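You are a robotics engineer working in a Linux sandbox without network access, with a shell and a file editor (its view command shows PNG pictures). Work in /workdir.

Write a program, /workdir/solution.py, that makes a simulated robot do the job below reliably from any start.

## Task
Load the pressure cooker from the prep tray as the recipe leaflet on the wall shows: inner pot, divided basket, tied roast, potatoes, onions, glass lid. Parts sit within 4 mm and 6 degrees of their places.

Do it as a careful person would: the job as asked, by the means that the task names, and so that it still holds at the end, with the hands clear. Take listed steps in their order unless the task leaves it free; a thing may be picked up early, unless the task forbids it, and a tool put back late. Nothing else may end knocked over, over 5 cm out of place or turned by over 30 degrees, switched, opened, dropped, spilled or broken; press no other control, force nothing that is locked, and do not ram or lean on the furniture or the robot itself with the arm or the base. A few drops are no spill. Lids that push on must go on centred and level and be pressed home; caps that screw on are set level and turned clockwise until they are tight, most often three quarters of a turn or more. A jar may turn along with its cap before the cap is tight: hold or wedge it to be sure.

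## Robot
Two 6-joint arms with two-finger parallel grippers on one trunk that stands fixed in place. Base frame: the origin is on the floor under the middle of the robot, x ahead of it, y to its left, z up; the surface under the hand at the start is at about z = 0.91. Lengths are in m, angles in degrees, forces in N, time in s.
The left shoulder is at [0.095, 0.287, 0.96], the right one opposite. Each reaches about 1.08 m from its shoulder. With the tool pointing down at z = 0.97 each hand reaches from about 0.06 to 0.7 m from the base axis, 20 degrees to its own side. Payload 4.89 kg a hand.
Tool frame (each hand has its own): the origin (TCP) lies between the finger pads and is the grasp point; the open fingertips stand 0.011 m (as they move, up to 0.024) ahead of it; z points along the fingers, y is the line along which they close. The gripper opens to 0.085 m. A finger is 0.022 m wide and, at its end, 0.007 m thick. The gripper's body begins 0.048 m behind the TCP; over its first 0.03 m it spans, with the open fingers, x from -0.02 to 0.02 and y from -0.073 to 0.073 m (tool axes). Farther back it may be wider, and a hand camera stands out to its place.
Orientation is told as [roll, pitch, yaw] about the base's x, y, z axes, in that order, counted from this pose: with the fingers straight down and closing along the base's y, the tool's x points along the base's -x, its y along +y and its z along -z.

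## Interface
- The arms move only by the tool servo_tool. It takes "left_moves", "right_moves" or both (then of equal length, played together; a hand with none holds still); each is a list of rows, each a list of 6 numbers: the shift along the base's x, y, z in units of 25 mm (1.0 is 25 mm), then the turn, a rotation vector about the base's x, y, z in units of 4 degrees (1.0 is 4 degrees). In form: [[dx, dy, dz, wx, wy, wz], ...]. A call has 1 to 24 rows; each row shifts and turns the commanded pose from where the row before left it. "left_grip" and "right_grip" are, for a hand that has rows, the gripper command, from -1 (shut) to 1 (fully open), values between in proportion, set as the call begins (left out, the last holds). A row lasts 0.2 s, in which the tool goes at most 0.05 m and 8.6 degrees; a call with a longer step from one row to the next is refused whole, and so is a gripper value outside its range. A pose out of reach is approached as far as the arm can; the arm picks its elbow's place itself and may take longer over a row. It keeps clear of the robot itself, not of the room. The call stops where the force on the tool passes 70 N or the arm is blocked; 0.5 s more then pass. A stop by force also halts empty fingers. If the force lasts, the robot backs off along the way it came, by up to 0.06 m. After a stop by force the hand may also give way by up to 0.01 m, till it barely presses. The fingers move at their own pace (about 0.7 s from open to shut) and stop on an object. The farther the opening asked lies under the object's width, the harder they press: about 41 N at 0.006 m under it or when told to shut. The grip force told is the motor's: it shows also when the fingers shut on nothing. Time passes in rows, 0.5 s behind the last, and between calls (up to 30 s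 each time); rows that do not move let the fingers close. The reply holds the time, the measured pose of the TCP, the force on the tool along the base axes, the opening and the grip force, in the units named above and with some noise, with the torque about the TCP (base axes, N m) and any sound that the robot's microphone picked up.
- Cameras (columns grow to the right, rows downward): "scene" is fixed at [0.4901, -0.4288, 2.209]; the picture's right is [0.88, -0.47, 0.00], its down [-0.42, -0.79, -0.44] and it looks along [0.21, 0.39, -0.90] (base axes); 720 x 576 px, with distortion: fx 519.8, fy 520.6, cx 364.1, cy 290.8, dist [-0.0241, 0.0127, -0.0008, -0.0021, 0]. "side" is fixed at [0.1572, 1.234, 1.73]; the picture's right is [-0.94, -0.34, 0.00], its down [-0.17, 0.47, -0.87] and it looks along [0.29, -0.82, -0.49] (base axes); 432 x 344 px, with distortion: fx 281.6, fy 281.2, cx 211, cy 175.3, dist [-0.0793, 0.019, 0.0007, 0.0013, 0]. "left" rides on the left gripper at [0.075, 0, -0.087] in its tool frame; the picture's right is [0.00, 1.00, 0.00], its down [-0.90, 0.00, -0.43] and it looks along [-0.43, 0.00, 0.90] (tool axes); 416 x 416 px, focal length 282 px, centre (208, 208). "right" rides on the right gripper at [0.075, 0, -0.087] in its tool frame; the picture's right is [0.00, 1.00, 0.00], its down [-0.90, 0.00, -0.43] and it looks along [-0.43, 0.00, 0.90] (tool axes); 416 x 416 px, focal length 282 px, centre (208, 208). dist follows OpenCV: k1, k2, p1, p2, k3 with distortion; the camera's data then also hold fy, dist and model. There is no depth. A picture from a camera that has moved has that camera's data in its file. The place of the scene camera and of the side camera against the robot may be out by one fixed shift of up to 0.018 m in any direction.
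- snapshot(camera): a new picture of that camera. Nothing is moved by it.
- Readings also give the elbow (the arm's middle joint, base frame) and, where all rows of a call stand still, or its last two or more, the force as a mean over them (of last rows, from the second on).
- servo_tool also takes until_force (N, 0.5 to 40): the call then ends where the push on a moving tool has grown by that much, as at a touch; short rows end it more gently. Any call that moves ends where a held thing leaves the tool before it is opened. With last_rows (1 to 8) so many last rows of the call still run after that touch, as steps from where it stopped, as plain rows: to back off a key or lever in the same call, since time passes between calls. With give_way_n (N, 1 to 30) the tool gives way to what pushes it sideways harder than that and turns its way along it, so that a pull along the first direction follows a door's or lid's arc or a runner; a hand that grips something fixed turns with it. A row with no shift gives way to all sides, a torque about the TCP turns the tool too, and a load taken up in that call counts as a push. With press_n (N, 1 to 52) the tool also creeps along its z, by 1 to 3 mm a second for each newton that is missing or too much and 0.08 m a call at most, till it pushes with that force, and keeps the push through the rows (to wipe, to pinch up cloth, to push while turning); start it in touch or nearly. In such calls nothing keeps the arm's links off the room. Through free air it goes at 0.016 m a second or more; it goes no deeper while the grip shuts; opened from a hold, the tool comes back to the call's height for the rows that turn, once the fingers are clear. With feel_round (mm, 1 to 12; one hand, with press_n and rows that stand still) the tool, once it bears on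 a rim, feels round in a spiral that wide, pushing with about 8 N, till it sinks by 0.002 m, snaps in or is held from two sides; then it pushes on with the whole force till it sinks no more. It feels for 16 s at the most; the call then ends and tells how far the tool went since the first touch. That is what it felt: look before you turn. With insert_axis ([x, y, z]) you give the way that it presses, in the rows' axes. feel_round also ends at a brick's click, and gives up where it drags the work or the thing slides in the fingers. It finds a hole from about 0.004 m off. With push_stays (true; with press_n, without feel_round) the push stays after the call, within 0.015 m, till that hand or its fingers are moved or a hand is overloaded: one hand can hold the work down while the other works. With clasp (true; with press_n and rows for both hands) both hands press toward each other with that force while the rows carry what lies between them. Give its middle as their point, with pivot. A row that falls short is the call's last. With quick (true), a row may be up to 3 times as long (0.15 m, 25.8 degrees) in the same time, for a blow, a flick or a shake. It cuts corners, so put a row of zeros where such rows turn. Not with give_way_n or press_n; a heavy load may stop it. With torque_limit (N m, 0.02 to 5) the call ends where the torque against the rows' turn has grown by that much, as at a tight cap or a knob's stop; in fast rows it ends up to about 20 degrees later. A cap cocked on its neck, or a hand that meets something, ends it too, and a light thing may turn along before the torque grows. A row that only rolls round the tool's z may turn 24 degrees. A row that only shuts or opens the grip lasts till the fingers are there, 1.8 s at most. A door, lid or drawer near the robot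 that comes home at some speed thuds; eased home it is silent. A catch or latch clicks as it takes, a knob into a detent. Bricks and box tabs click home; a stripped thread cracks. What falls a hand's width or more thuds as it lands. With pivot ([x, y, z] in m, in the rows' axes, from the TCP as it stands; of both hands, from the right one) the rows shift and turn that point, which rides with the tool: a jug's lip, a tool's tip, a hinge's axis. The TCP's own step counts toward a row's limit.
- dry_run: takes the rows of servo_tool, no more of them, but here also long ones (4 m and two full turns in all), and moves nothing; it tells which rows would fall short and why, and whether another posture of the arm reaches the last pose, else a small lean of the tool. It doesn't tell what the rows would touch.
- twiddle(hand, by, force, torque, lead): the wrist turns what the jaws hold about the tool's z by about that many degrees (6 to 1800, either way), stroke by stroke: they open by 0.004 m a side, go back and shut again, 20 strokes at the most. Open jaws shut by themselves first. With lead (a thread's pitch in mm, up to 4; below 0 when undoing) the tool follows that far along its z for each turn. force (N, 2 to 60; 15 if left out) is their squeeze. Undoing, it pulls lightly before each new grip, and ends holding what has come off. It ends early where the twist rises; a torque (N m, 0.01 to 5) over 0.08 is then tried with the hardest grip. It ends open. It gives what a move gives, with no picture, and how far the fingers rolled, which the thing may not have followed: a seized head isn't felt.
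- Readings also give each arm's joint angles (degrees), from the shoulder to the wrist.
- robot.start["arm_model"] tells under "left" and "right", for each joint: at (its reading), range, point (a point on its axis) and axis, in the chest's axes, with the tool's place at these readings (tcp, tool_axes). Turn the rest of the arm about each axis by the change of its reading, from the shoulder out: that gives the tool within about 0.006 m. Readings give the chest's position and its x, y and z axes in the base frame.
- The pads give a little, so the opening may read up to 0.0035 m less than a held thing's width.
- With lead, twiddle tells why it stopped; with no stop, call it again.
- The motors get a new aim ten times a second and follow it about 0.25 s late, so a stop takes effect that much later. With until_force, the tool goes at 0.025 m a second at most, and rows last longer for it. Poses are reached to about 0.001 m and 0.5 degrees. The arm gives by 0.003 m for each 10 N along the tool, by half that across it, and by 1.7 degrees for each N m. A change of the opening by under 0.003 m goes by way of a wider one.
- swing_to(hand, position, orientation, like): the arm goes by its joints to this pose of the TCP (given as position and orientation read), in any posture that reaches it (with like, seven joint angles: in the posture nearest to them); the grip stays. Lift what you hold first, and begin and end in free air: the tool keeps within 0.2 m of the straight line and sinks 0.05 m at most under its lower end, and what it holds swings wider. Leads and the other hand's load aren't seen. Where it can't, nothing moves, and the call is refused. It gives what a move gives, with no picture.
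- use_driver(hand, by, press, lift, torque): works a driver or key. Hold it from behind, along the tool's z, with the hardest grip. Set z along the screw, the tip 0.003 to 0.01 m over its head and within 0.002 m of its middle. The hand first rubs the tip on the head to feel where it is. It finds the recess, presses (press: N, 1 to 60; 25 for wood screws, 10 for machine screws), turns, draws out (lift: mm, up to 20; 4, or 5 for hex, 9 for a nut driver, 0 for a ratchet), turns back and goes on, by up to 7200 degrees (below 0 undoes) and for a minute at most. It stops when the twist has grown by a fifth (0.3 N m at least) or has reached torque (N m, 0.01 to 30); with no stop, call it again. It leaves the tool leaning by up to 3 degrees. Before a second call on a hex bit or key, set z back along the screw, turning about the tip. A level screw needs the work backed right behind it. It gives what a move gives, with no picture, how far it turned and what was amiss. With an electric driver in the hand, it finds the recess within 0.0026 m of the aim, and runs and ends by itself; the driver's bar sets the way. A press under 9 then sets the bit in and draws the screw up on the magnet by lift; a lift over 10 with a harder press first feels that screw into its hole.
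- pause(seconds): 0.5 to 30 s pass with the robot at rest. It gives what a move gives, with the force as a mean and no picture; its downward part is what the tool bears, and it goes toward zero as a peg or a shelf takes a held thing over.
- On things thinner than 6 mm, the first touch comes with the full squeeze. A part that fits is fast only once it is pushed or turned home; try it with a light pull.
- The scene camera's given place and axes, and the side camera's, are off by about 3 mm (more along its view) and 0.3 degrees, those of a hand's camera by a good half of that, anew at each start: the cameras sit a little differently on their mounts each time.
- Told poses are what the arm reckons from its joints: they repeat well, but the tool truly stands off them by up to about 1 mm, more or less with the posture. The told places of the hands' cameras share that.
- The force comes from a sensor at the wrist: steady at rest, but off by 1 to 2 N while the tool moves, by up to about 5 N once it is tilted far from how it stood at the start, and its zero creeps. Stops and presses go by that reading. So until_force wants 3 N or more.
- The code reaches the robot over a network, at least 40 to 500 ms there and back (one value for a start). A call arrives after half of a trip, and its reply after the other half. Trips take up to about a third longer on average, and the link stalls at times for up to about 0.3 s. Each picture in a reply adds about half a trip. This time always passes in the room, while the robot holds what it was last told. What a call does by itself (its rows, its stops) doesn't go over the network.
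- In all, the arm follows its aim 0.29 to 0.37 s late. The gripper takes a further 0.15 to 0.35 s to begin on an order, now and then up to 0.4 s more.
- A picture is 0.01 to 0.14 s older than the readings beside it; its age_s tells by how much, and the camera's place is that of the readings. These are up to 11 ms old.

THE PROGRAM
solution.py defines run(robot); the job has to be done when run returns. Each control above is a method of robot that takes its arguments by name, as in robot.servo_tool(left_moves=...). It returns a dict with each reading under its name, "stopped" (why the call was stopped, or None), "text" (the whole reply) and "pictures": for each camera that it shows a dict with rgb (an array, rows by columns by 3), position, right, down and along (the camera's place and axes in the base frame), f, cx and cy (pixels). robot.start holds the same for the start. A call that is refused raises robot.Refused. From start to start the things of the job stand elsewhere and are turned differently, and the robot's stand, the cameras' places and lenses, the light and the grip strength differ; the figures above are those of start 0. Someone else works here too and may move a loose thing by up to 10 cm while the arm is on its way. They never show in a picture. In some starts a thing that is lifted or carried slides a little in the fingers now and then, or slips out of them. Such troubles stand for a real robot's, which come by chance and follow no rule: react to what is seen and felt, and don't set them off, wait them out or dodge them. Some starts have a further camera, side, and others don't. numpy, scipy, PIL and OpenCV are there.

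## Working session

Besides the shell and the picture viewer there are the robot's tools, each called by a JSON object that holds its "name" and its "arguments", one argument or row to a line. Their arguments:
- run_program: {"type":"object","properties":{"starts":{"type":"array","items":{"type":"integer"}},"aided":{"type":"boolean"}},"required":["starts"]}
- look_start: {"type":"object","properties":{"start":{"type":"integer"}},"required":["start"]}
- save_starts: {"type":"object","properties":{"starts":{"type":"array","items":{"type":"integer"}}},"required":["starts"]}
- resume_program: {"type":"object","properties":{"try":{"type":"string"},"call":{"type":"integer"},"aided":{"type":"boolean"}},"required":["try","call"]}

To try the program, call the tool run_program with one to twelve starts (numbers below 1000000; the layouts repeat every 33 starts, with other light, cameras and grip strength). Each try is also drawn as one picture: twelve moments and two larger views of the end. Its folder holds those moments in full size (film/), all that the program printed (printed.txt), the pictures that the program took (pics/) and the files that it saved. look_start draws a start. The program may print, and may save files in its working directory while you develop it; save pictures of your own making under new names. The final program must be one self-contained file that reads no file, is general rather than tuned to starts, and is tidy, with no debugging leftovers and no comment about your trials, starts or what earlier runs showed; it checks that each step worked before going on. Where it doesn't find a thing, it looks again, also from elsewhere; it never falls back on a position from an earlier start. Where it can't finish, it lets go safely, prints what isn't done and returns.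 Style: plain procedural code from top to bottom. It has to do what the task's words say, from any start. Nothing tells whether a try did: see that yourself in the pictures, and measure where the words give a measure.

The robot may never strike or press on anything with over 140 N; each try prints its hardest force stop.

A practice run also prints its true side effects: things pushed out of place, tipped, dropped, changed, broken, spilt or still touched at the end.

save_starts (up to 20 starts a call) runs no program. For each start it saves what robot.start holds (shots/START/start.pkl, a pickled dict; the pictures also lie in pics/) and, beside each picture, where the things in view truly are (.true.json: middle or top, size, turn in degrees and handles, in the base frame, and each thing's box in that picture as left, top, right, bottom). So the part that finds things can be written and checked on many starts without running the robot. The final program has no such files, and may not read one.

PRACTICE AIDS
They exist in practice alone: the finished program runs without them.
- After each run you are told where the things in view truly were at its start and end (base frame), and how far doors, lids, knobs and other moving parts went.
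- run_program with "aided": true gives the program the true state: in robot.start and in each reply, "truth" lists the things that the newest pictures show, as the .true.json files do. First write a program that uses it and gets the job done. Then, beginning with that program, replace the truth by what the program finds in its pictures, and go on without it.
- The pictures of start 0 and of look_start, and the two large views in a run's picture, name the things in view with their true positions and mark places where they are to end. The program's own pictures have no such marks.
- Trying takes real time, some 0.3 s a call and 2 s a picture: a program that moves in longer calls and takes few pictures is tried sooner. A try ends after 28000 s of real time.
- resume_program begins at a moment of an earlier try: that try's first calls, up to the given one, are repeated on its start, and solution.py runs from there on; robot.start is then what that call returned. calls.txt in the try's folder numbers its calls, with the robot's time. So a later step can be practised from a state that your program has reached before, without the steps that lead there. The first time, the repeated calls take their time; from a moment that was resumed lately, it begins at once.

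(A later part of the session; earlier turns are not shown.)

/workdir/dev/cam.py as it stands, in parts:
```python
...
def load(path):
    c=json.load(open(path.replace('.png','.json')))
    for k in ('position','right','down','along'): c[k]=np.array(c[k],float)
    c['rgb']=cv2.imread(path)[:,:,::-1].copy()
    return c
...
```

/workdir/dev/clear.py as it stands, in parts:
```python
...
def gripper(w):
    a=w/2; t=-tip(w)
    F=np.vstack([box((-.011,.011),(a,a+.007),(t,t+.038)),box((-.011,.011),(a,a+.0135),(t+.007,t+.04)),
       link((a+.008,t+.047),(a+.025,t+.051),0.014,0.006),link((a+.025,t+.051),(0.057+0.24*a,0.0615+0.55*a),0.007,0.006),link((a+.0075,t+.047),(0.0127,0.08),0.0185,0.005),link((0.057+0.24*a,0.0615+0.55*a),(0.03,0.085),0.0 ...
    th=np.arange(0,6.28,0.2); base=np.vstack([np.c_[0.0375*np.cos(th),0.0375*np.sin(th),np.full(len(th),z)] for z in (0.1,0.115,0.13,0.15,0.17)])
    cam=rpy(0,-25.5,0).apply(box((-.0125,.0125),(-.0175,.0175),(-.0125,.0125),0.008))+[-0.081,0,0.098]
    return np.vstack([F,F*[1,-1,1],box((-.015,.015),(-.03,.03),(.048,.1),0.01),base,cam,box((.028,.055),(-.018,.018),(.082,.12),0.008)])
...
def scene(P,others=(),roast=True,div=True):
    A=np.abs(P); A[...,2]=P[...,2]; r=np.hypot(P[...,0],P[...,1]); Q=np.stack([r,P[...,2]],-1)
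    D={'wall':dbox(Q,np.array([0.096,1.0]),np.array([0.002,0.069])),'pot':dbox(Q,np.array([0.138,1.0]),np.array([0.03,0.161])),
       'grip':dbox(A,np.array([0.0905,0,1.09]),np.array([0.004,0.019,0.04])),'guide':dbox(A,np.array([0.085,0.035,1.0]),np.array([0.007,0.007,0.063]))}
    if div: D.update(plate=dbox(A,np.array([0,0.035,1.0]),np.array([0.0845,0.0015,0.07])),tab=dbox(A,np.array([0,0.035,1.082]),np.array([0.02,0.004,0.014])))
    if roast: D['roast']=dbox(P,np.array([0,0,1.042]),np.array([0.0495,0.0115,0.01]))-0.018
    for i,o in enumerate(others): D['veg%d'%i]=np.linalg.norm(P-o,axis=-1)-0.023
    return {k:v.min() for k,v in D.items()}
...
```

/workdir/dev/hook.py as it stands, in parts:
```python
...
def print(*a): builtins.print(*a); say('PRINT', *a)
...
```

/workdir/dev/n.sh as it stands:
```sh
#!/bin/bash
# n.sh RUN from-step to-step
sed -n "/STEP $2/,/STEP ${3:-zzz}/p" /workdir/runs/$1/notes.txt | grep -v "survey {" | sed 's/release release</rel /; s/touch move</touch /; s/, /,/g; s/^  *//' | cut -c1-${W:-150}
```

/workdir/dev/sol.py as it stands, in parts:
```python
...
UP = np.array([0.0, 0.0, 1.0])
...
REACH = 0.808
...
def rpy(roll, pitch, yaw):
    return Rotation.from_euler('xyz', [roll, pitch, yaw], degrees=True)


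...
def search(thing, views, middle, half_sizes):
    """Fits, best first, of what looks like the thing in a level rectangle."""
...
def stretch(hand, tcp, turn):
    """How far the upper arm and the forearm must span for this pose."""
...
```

{"name": "resume_program", "arguments": {
  "try": "016_start3",
  "call": 262,
  "aided": true
}}

```text
start 3: the program ran to its end; ended at 652 s after 15 calls; force stops 0; side effects: none; picture: runs/024_start3/film.png
truly, at the start (base frame, m): inner pot middle [0.48, 0.415, 0.992], turned -82.0 degrees; roasting basket middle [0.418, 0.085, 0.979], turned 24.0 degrees; basket divider middle [0.45, -0.063, 0.955], turned -90.0 degrees; basket divider middle [0.45, -0.108, 0.955], turned -90.0 degrees; tied roast middle [0.45, -0.181, 0.942], turned 2.0 degrees; red potato middle [0.405, -0.266, 0.935], turned -90.0 degrees; white onion middle [0.495, -0.265, 0.936], turned -90.0 degrees; red potato middle [0.524, -0.476, 0.931], turned -32.0 degrees; white onion middle [0.496, -0.333, 0.936], turned -20.0 degrees; glass lid middle [0.754, 0.356, 0.935], turned -90.0 degrees; minus key middle [0.61, 0.109, 1.068], slid to -0.0 (shut 0.0, open 0.002); plus key middle [0.607, 0.022, 1.068], slid to -0.0 (shut 0.0, open 0.002); rice key middle [0.61, 0.101, 1.022], slid to -0.0 (shut 0.0, open 0.002); meat key middle [0.608, 0.066, 1.022], slid to -0.0 (shut 0.0, open 0.002); steam key middle [0.607, 0.03, 1.022], slid to -0.0 (shut 0.0, open 0.002); sear key middle [0.61, 0.101, 0.993], slid to -0.0 (shut 0.0, open 0.002)
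truly, at the end (base frame, m): inner pot middle [0.764, 0.06, 1.078], turned -81.0 degrees; roasting basket middle [0.768, 0.061, 1.065], turned 88.0 degrees; basket divider middle [0.77, 0.096, 1.055], turned -93.0 degrees; basket divider middle [0.768, 0.026, 1.055], turned -92.0 degrees; tied roast middle [0.764, 0.061, 1.042], turned 0.0 degrees; red potato middle [0.791, -0.005, 1.035], turned -160.0 degrees; white onion middle [0.495, -0.265, 0.936], turned -90.0 degrees; red potato middle [0.736, 0.002, 1.035], turned -144.0 degrees; white onion middle [0.496, -0.333, 0.936], turned -20.0 degrees; glass lid middle [0.754, 0.356, 0.935], turned -90.0 degrees; pressure cooker middle [0.765, 0.06, 1.031], turned -92.0 degrees; steam key middle [0.607, 0.03, 1.022], slid to -0.0 (shut 0.0, open 0.002); meat key middle [0.608, 0.066, 1.022], slid to -0.0 (shut 0.0, open 0.002); warm key middle [0.607, 0.03, 0.993], slid to -0.0 (shut 0.0, open 0.002); rice key middle [0.61, 0.101, 1.022], slid to -0.0 (shut 0.0, open 0.002); slow key middle [0.608, 0.066, 0.993], slid to -0.0 (shut 0.0, open 0.002)
truly, parts that move: minus key slides from 0 (shut) to 2 (open) mm: -0 at the start, -0 to -0 on the way, -0 at the end; plus key slides from 0 (shut) to 2 (open) mm: -0 at the start, -0 to -0 on the way, -0 at the end; rice key slides from 0 (shut) to 2 (open) mm: -0 at the start, -0 to -0 on the way, -0 at the end; meat key slides from 0 (shut) to 2 (open) mm: -0 at the start, -0 to -0 on the way, -0 at the end; steam key slides from 0 (shut) to 2 (open) mm: -0 at the start, -0 to -0 on the way, -0 at the end; sear key slides from 0 (shut) to 2 (open) mm: -0 at the start, -0 to -0 on the way, -0 at the end; box front inner flap turns from 0 (shut) to 150 (open) degrees: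 -0 at the start, -0 to -0 on the way, -0 at the end; box near outer flap turns from 0 (shut) to 150 (open) degrees: 6.4 at the start, 6.4 to 6.4 on the way, 6.4 at the end
start [-311, -253, 950] 0.0444 [([23, -64, 1035], -161, 0)]
[ 0.00040607  0.00061417 -0.01556142]
0.0
low [-23, -61, 1073] 0.0444 [([23, -64, 1035], -161, 0), ([-24, -62, 1058], -144, 0)]
open [-23, -60, 1073] 0.052 [([25, -65, 1035], -160, 0), ([-30, -60, 1035], -144, 0)]
wait [-23, -60, 1073] 0.052 [([25, -65, 1035], -160, 0), ([-30, -60, 1035], -144, 0)]
up [-23, -60, 1093] 0.052 [([25, -65, 1035], -160, 0), ([-30, -60, 1035], -144, 0)]
up [-23, -60, 1153] 0.052 [([25, -65, 1035], -160, 0), ([-30, -60, 1035], -144, 0)]
```

```bash
cd /workdir/dev && cat > c2.py <<'EOF'
from clear import *
from multiprocessing import Pool
G=np.vstack([gripper(0.045),gripper(0.0495)])
def f(a):
    yaw,pit,roll,others,depth=a
    R=rpy(roll,pit,yaw); W=R.apply(G+[0,0,depth])+[0.026,0.063,1.036]
    best=0.07
    for h in np.arange(0.04,-0.001,-0.002):
        d=scene(W+[0,0,h],others)
        if min(d.values())<0.0015: break
        best=h
    return (round(best,3),yaw,pit,roll,min(d,key=d.get))
if __name__=='__main__':
  with Pool(8) as p:
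    for name,others in (('first',[]),('second',[np.array([-0.026,0.063,1.036])])):
        res=p.map(f,[(y,pi,r,others,0.016) for y in range(40,101,10) for pi in (-16,-12,-8,-4,0,4) for r in (-12,-8,-4,0,4,8,12)])
        res.sort(); print(name,[ (float(r[0]),)+r[1:] for r in res[:16]]); print(f((70,-7,-4,others,0.016)))
EOF
nproc; time python3 c2.py
cd /workdir; python3 - <<'EOF'
import glob,pickle,sys
sys.path.insert(0,'dev')
import numpy as np
from sol import rpy
for f in sorted(glob.glob('/workdir/runs/01[16]*/log.pkl')):
    L=pickle.load(open(f,'rb'))
    T=[e['truth'] for e in L if sum(x['name'] in('red potato','white onion') and x['centre'][2]>1.0 and x['centre'][2]<1.06 for x in e['truth'])==4]
    if not T: continue
    t=T[0]; b=[x for x in t if x['name']=='roasting basket'][0]; y=(b['yaw']+180)%180-90
    loc=lambda c:(rpy(0,0,-y).apply(np.array(c)-b['centre'])*1000).round().astype(int).tolist()[:2]
    print(f.split('/')[-2],[(x['name'].split()[-1][:3],loc(x['centre'])) for x in t if x['name'] in('red potato','white onion','basket divider')])
EOF
```

```text
2
first [(0.016, 80, -12, -12, 'tab'), (0.018, 80, -12, -8, 'tab'), (0.022, 70, -8, 0, 'pot'), (0.024, 70, -8, -4, 'pot'), (0.026, 70, -12, -12, 'pot'), (0.026, 70, -12, -8, 'plate'), (0.026, 70, -12, -4, 'plate'), (0.026, 70, -12, 4, 'plate'), (0.026, 70, -8, -8, 'pot'), (0.026, 70, -8, 4, 'plate'), (0.026, 70, -4, 0, 'pot'), (0.026, 80, -8, -8, 'pot'), (0.028, 70, -16, -12, 'plate'), (0.028, 70, -16, -8, 'plate'), (0.028, 70, -12, 0, 'plate'), (0.028, 70, -4, -4, 'pot')]
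(np.float64(0.026), 70, -7, -4, 'pot')
second [(0.022, 70, -8, 0, 'pot'), (0.024, 70, -8, -4, 'pot'), (0.026, 70, -12, -8, 'veg0'), (0.026, 70, -12, -4, 'plate'), (0.026, 70, -12, 4, 'plate'), (0.026, 70, -8, -8, 'pot'), (0.026, 70, -8, 4, 'plate'), (0.026, 70, -4, 0, 'pot'), (0.026, 80, -12, -8, 'veg0'), (0.026, 80, -8, -8, 'pot'), (0.028, 70, -16, -8, 'plate'), (0.028, 70, -12, 0, 'plate'), (0.028, 70, -4, -4, 'pot'), (0.028, 70, -4, 4, 'pot'), (0.028, 80, -12, -4, 'wall'), (0.028, 80, -8, -12, 'pot')]
(np.float64(0.026), 70, -7, -4, 'pot')
011_start10 [('div', [0, 35]), ('div', [-1, -35]), ('pot', [26, -68]), ('oni', [23, 67]), ('pot', [-26, -66]), ('oni', [-24, 63])]
011_start13 [('div', [-1, 35]), ('div', [0, -35]), ('pot', [30, -63]), ('oni', [24, 67]), ('pot', [-16, -69]), ('oni', [-25, 63])]
011_start17 [('div', [0, 35]), ('div', [-1, -35]), ('pot', [22, -65]), ('oni', [23, 66]), ('pot', [-30, -62]), ('oni', [-24, 65])]
011_start21 [('div', [0, 35]), ('div', [2, -35]), ('pot', [24, -68]), ('oni', [24, 68]), ('pot', [-27, -67]), ('oni', [-242, -430])]
011_start27 [('div', [0, 34]), ('div', [1, -36]), ('pot', [26, -67]), ('oni', [24, 67]), ('pot', [-22, -62]), ('oni', [-25, 64])]
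011_start3 [('div', [0, 35]), ('div', [-1, -35]), ('pot', [23, -66]), ('oni', [25, 69]), ('pot', [-32, -64]), ('oni', [-251, -401])]
011_start31 [('div', [0, 34]), ('div', [0, -35]), ('pot', [29, -65]), ('oni', [24, 67]), ('pot', [-25, -65]), ('oni', [-25, 63])]
011_start4 [('div', [0, 36]), ('div', [0, -35]), ('pot', [25, -68]), ('oni', [24, 67]), ('pot', [-28, -67]), ('oni', [-26, 62])]
011_start6 [('div', [0, 35]), ('div', [-1, -35]), ('pot', [23, -66]), ('oni', [24, 69]), ('pot', [-23, -67]), ('oni', [-26, 65])]
016_start21 [('div', [1, -35]), ('div', [0, 36]), ('pot', [23, -64]), ('oni', [31, 64]), ('pot', [-36, -58]), ('oni', [-29, 64])]
016_start3 [('div', [1, 35]), ('div', [1, -35]), ('pot', [25, -64]), ('oni', [26, 60]), ('pot', [-32, -60]), ('oni', [-28, 64])]
real	0m1.805s
user	0m2.521s
sys	0m0.534s
```

```bash
cd /workdir && sed -n 119,145p dev/job2.py | cut -c1-240; cat dev/leaf2.py | head -40 | cut -c1-200
```

```text
        R=rpy(0,0,yaw); T=p+R.apply([0,0,0.021-0.005])
        go(h,T+R.apply([0,0,0.06]),R,**{h+'_grip':G(0.062)}); snap(h,'veg pre'); u=true(name,p,False)[0]
        if np.linalg.norm(np.array(u['centre'])-t['centre'])<0.003: break
        print('MOVED')
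    go(h,T,until_force=8,step=0.005); brief(h,'veg at'); grip(h,0,2); inhand(h,name,'veg shut')
def veg(name,p,al,side):
    if np.linalg.norm((p-SHOULDER[L])[:2])>0.80:
        rise(L,1.22); go(L,PARK[L],rpy(0,0,0)); h='right'; pickveg(h,name,p); held(h,rise(h,1.03)); off=inhand(h,name,'veg held'); p=at(S['relay'],0.937)
        held(h,go(h,at(p,1.01),rpy(0,0,0),off=off)); go(h,at(p,0.96),off=off); go(h,at(p,0.93),off=off,step=0.003,until_force=3); grip(h,0.062,2); rise(h,1.15); go(h,PARK[h],right_grip=1)
    pickveg(L,name,p)
    held(L,rise(L,1.22,step=0.03)); off=inhand(L,name,'veg held')
    b=S['b']; ba=wrap(b['yaw']+90,180); q=np.array(b['centre'])+al*heading(ba)+side*0.063*heading(ba+90); k=np.sign(al)
    held(L,go(L,at(q,1.2),rpy(-4*k*side,-7,ba+side*(90-20*k)),off=off,step=0.03)); brief(L,'over'); inhand(L,name,'veg over')
    go(L,at(q,1.13),off=off,step=0.015)
    go(L,at(q,1.036+0.019),off=off,step=0.004,until_force=3); brief(L,'in'); snap(L,'veg in'); true(name,q)
    grip(L,0.052,2); go(L,pose(L)[0]+[0,0,0.06],step=0.015); peek('veg placed',side*0.035); S['b']=true('roasting basket')[0]; print('   RES veg',[rel(t) for t in true(name,q,False) if t['centre'][2]>1])
def lid():
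    p=at(seen('glass lid')[0],0.93); rise(L,1.25); go(L,[p[0]-0.25,p[1]-0.05,1.25]); view(L,p,0.33,el=55,az=25); snap(L,'lid')
    for k in range(3):
        t=true('glass lid')[0]; p=at(t['centre'],0.945); R=rpy(0,-25,25); T=p+R.apply([0,0,0.017])
        go(L,T+R.apply([0,0,0.07]),R,left_grip=G(0.065)); snap(L,'lid pre'); u=true('glass lid')[0]
        if np.linalg.norm(np.array(u['centre'])-t['centre'])<0.003: break
        print('MOVED')
    go(L,T,until_force=8,step=0.005); brief(L,'lid at'); grip(L,0,2); brief(L,'shut'); inhand(L,'glass lid','lid shut')
    held(L,go(L,pose(L)[0]+[-0.015,0,0.04],step=0.01)); inhand(L,'glass lid','lid held')
    held(L,rise(L,1.245,step=0.025)); off=inhand(L,'glass lid','lid held',-0.0245)
    held(L,go(L,at(S['c'],1.19),rpy(0,-25,23),off=off,step=0.025)); inhand(L,'glass lid','lid over')
import sys,glob; sys.path.insert(0,'dev')
from cam import *
fs=sorted(f for f in glob.glob('runs/008_start10/pics/*.png') if '000_' not in f)[:14]
cs=[load(f) for f in fs]
# plane from the two groups
up=np.array([0.225,0,0.974]); rt=np.array([0,-1,0.])
def rect(c,P,up,half=0.05,n=1000):
    u=np.linspace(-half,half,n); U,V=np.meshgrid(u,u)
    X=np.array(P)+U[...,None]*rt-V[...,None]*up
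    uv=proj(c,X).astype(np.float32)
    return cv2.remap(c['rgb'][:,:,::-1],uv[...,0],uv[...,1],cv2.INTER_LANCZOS4)
def stack(idx,P):
    ims=[rect(cs[i],P,up).astype(np.float32) for i in idx]; out=ims[0].copy()
    g=lambda a:cv2.GaussianBlur(a.mean(2),(0,0),3)
    for im in ims[1:]:
        W=np.eye(3,dtype=np.float32)
        _,W=cv2.findTransformECC(g(ims[0]),g(im),W,cv2.MOTION_HOMOGRAPHY)
        out+=cv2.warpPerspective(im,W,(1000,1000),flags=cv2.INTER_CUBIC|cv2.WARP_INVERSE_MAP,borderMode=cv2.BORDER_REPLICATE)
    out/=len(ims); out=out+2*(out-cv2.GaussianBlur(out,(0,0),5))
    return np.clip(out,0,255).astype(np.uint8)
a=[stack(range(7),(1.038,-0.094,1.48)),stack(range(7,14),(1.038,-0.192,1.48))]
cv2.imwrite('view/p6.png',a[0]);cv2.imwrite('view/p7.png',a[1])
cv2.imwrite('view/b.png',np.hstack(a))
```

```bash
cd /workdir && for s in 10 13 17 6; do echo == $s; cat runs/011_start$s/*.txt | grep -E "TRUE inner pot|OFF pot" | head -8 | cut -c1-110 | sed 's/^ *//'; done; for s in 8 13 24; do W=140 dev/n.sh 013_start$s 'inner pot' basket | head -7; done
```

```text
== 10
TRUE inner pot [0.436, 0.61, 0.992] yaw -85.0 tilt 0 [0.91, 1.075]
TRUE inner pot [0.436, 0.61, 0.992] yaw -85.0 tilt 0 [0.91, 1.075]
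TRUE inner pot [0.436, 0.614, 0.993] yaw -82.0 tilt 0 [0.91, 1.075]
OFF pot shut [ 0.0045 -0.079  -0.1079] w 0.0128 43.4
TRUE inner pot [0.434, 0.616, 1.031] yaw -81.0 tilt 1 [0.946, 1.117]
OFF pot held [ 0.0057 -0.0768 -0.1094] w 0.0128 44.3
TRUE inner pot [0.435, 0.265, 1.259] yaw -82.0 tilt 0 [1.175, 1.343]
OFF pot held [ 0.0057 -0.0769 -0.109 ] w 0.0128 43.9
== 13
TRUE inner pot [0.48, 0.745, 0.992] yaw 173.0 tilt 0 [0.91, 1.075]
TRUE inner pot [0.48, 0.745, 0.992] yaw 173.0 tilt 0 [0.91, 1.075]
TRUE inner pot [0.479, 0.741, 0.992] yaw 171.0 tilt 0 [0.91, 1.075]
OFF pot shut [-0.0037 -0.0783 -0.1082] w 0.0124 31.0
TRUE inner pot [0.478, 0.741, 1.031] yaw 171.0 tilt 1 [0.947, 1.115]
OFF pot held [-0.0045 -0.0775 -0.1086] w 0.0124 30.9
TRUE inner pot [0.478, 0.406, 1.259] yaw 171.0 tilt 0 [1.176, 1.343]
OFF pot held [-0.0033 -0.0771 -0.1094] w 0.0124 30.5
== 17
TRUE inner pot [0.482, 0.698, 0.992] yaw -7.0 tilt 0 [0.91, 1.075]
TRUE inner pot [0.482, 0.698, 0.992] yaw -7.0 tilt 0 [0.91, 1.075]
TRUE inner pot [0.482, 0.696, 0.992] yaw -8.0 tilt 0 [0.91, 1.075]
OFF pot shut [-0.0025 -0.0783 -0.109 ] w 0.0124 41.7
TRUE inner pot [0.479, 0.695, 1.03] yaw -9.0 tilt 1 [0.945, 1.115]
OFF pot held [-0.0021 -0.076  -0.1097] w 0.0124 42.0
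TRUE inner pot [0.476, 0.358, 1.247] yaw -9.0 tilt 4 [1.153, 1.34]
OFF pot held [-0.0017 -0.0691 -0.1182] w 0.0124 41.5
== 6
TRUE inner pot [0.589, 0.668, 0.992] yaw -88.0 tilt 0 [0.91, 1.075]
TRUE inner pot [0.589, 0.668, 0.992] yaw -88.0 tilt 0 [0.91, 1.075]
TRUE inner pot [0.589, 0.668, 0.992] yaw -88.0 tilt 0 [0.91, 1.075]
OFF pot shut [ 0.002  -0.0788 -0.1085] w 0.014 29.8
TRUE inner pot [0.588, 0.67, 1.03] yaw -88.0 tilt 1 [0.945, 1.115]
OFF pot held [ 0.0018 -0.078  -0.109 ] w 0.014 30.4
TRUE inner pot [0.587, 0.312, 1.259] yaw -88.0 tilt 1 [1.174, 1.343]
OFF pot held [ 0.0021 -0.0772 -0.1085] w 0.014 29.7
```

```bash
cd /workdir && python3 - <<'EOF'
import glob,re,collections
R=collections.defaultdict(list)
for f in sorted(glob.glob('runs/01[3-6]_*/notes.txt')):
    close=None
    for l in open(f):
        m=re.search(r'close \w+ ([a-z ]+) score ([\d.]+)',l)
        if m: close=(m[1],float(m[2]))
        m=re.search(r'grasp<\S+ ([a-z ]+) score [\d.]+ last (-?[\d.]+)',l)
        if m and close: R[m[1]].append((round(float(m[2])/close[1],2),close[1]))
for k,v in R.items(): print(k,sorted(set(v))[:7], 'min close',min(x[1] for x in v))
import sys; sys.path.insert(0,'dev')
from sol import *
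for c in ((0.715,0.26),(0.765,0.06),(0.815,0.11),(0.815,0.41),(0.866,0.26),(0.866,0.36)):
    p=np.array([c[0]+0.085,c[1],1.118])
    print(c,next((l for l in range(60) if stretch('left',p+rpy(0,-l,-2).apply(0.022*UP),rpy(0,-l,-2))<REACH-0.004),None))
EOF
```

```text
inner pot [(0.23, 1.04), (0.25, 1.03), (0.26, 1.11), (0.27, 1.14), (0.29, 1.04), (0.3, 1.06), (0.32, 1.04)] min close 0.97
basket [(0.84, 0.93), (0.9, 1.03), (1.06, 0.79), (1.08, 0.74)] min close 0.74
divider [(0.97, 1.36), (0.98, 1.3), (0.98, 1.38), (0.99, 1.43), (1.0, 1.29), (1.01, 1.41)] min close 1.29
roast [(0.73, 0.51), (0.74, 0.5), (0.75, 0.51), (0.8, 0.82), (0.82, 0.83), (0.86, 0.86)] min close 0.5
potato [(0.91, 0.87), (0.94, 0.81), (0.96, 1.03), (0.98, 0.96), (1.01, 1.11), (1.02, 1.09)] min close 0.81
onion [(-0.01, 1.16), (0.84, 0.95), (0.96, 1.13), (0.97, 1.19), (1.01, 0.84), (1.04, 1.13), (1.04, 1.14)] min close 0.84
lid [(0.82, 1.08), (0.92, 1.13)] min close 1.08
(0.715, 0.26) 0
(0.765, 0.06) 14
(0.815, 0.11) 19
(0.815, 0.41) 8
(0.866, 0.26) 20
(0.866, 0.36) 18
```

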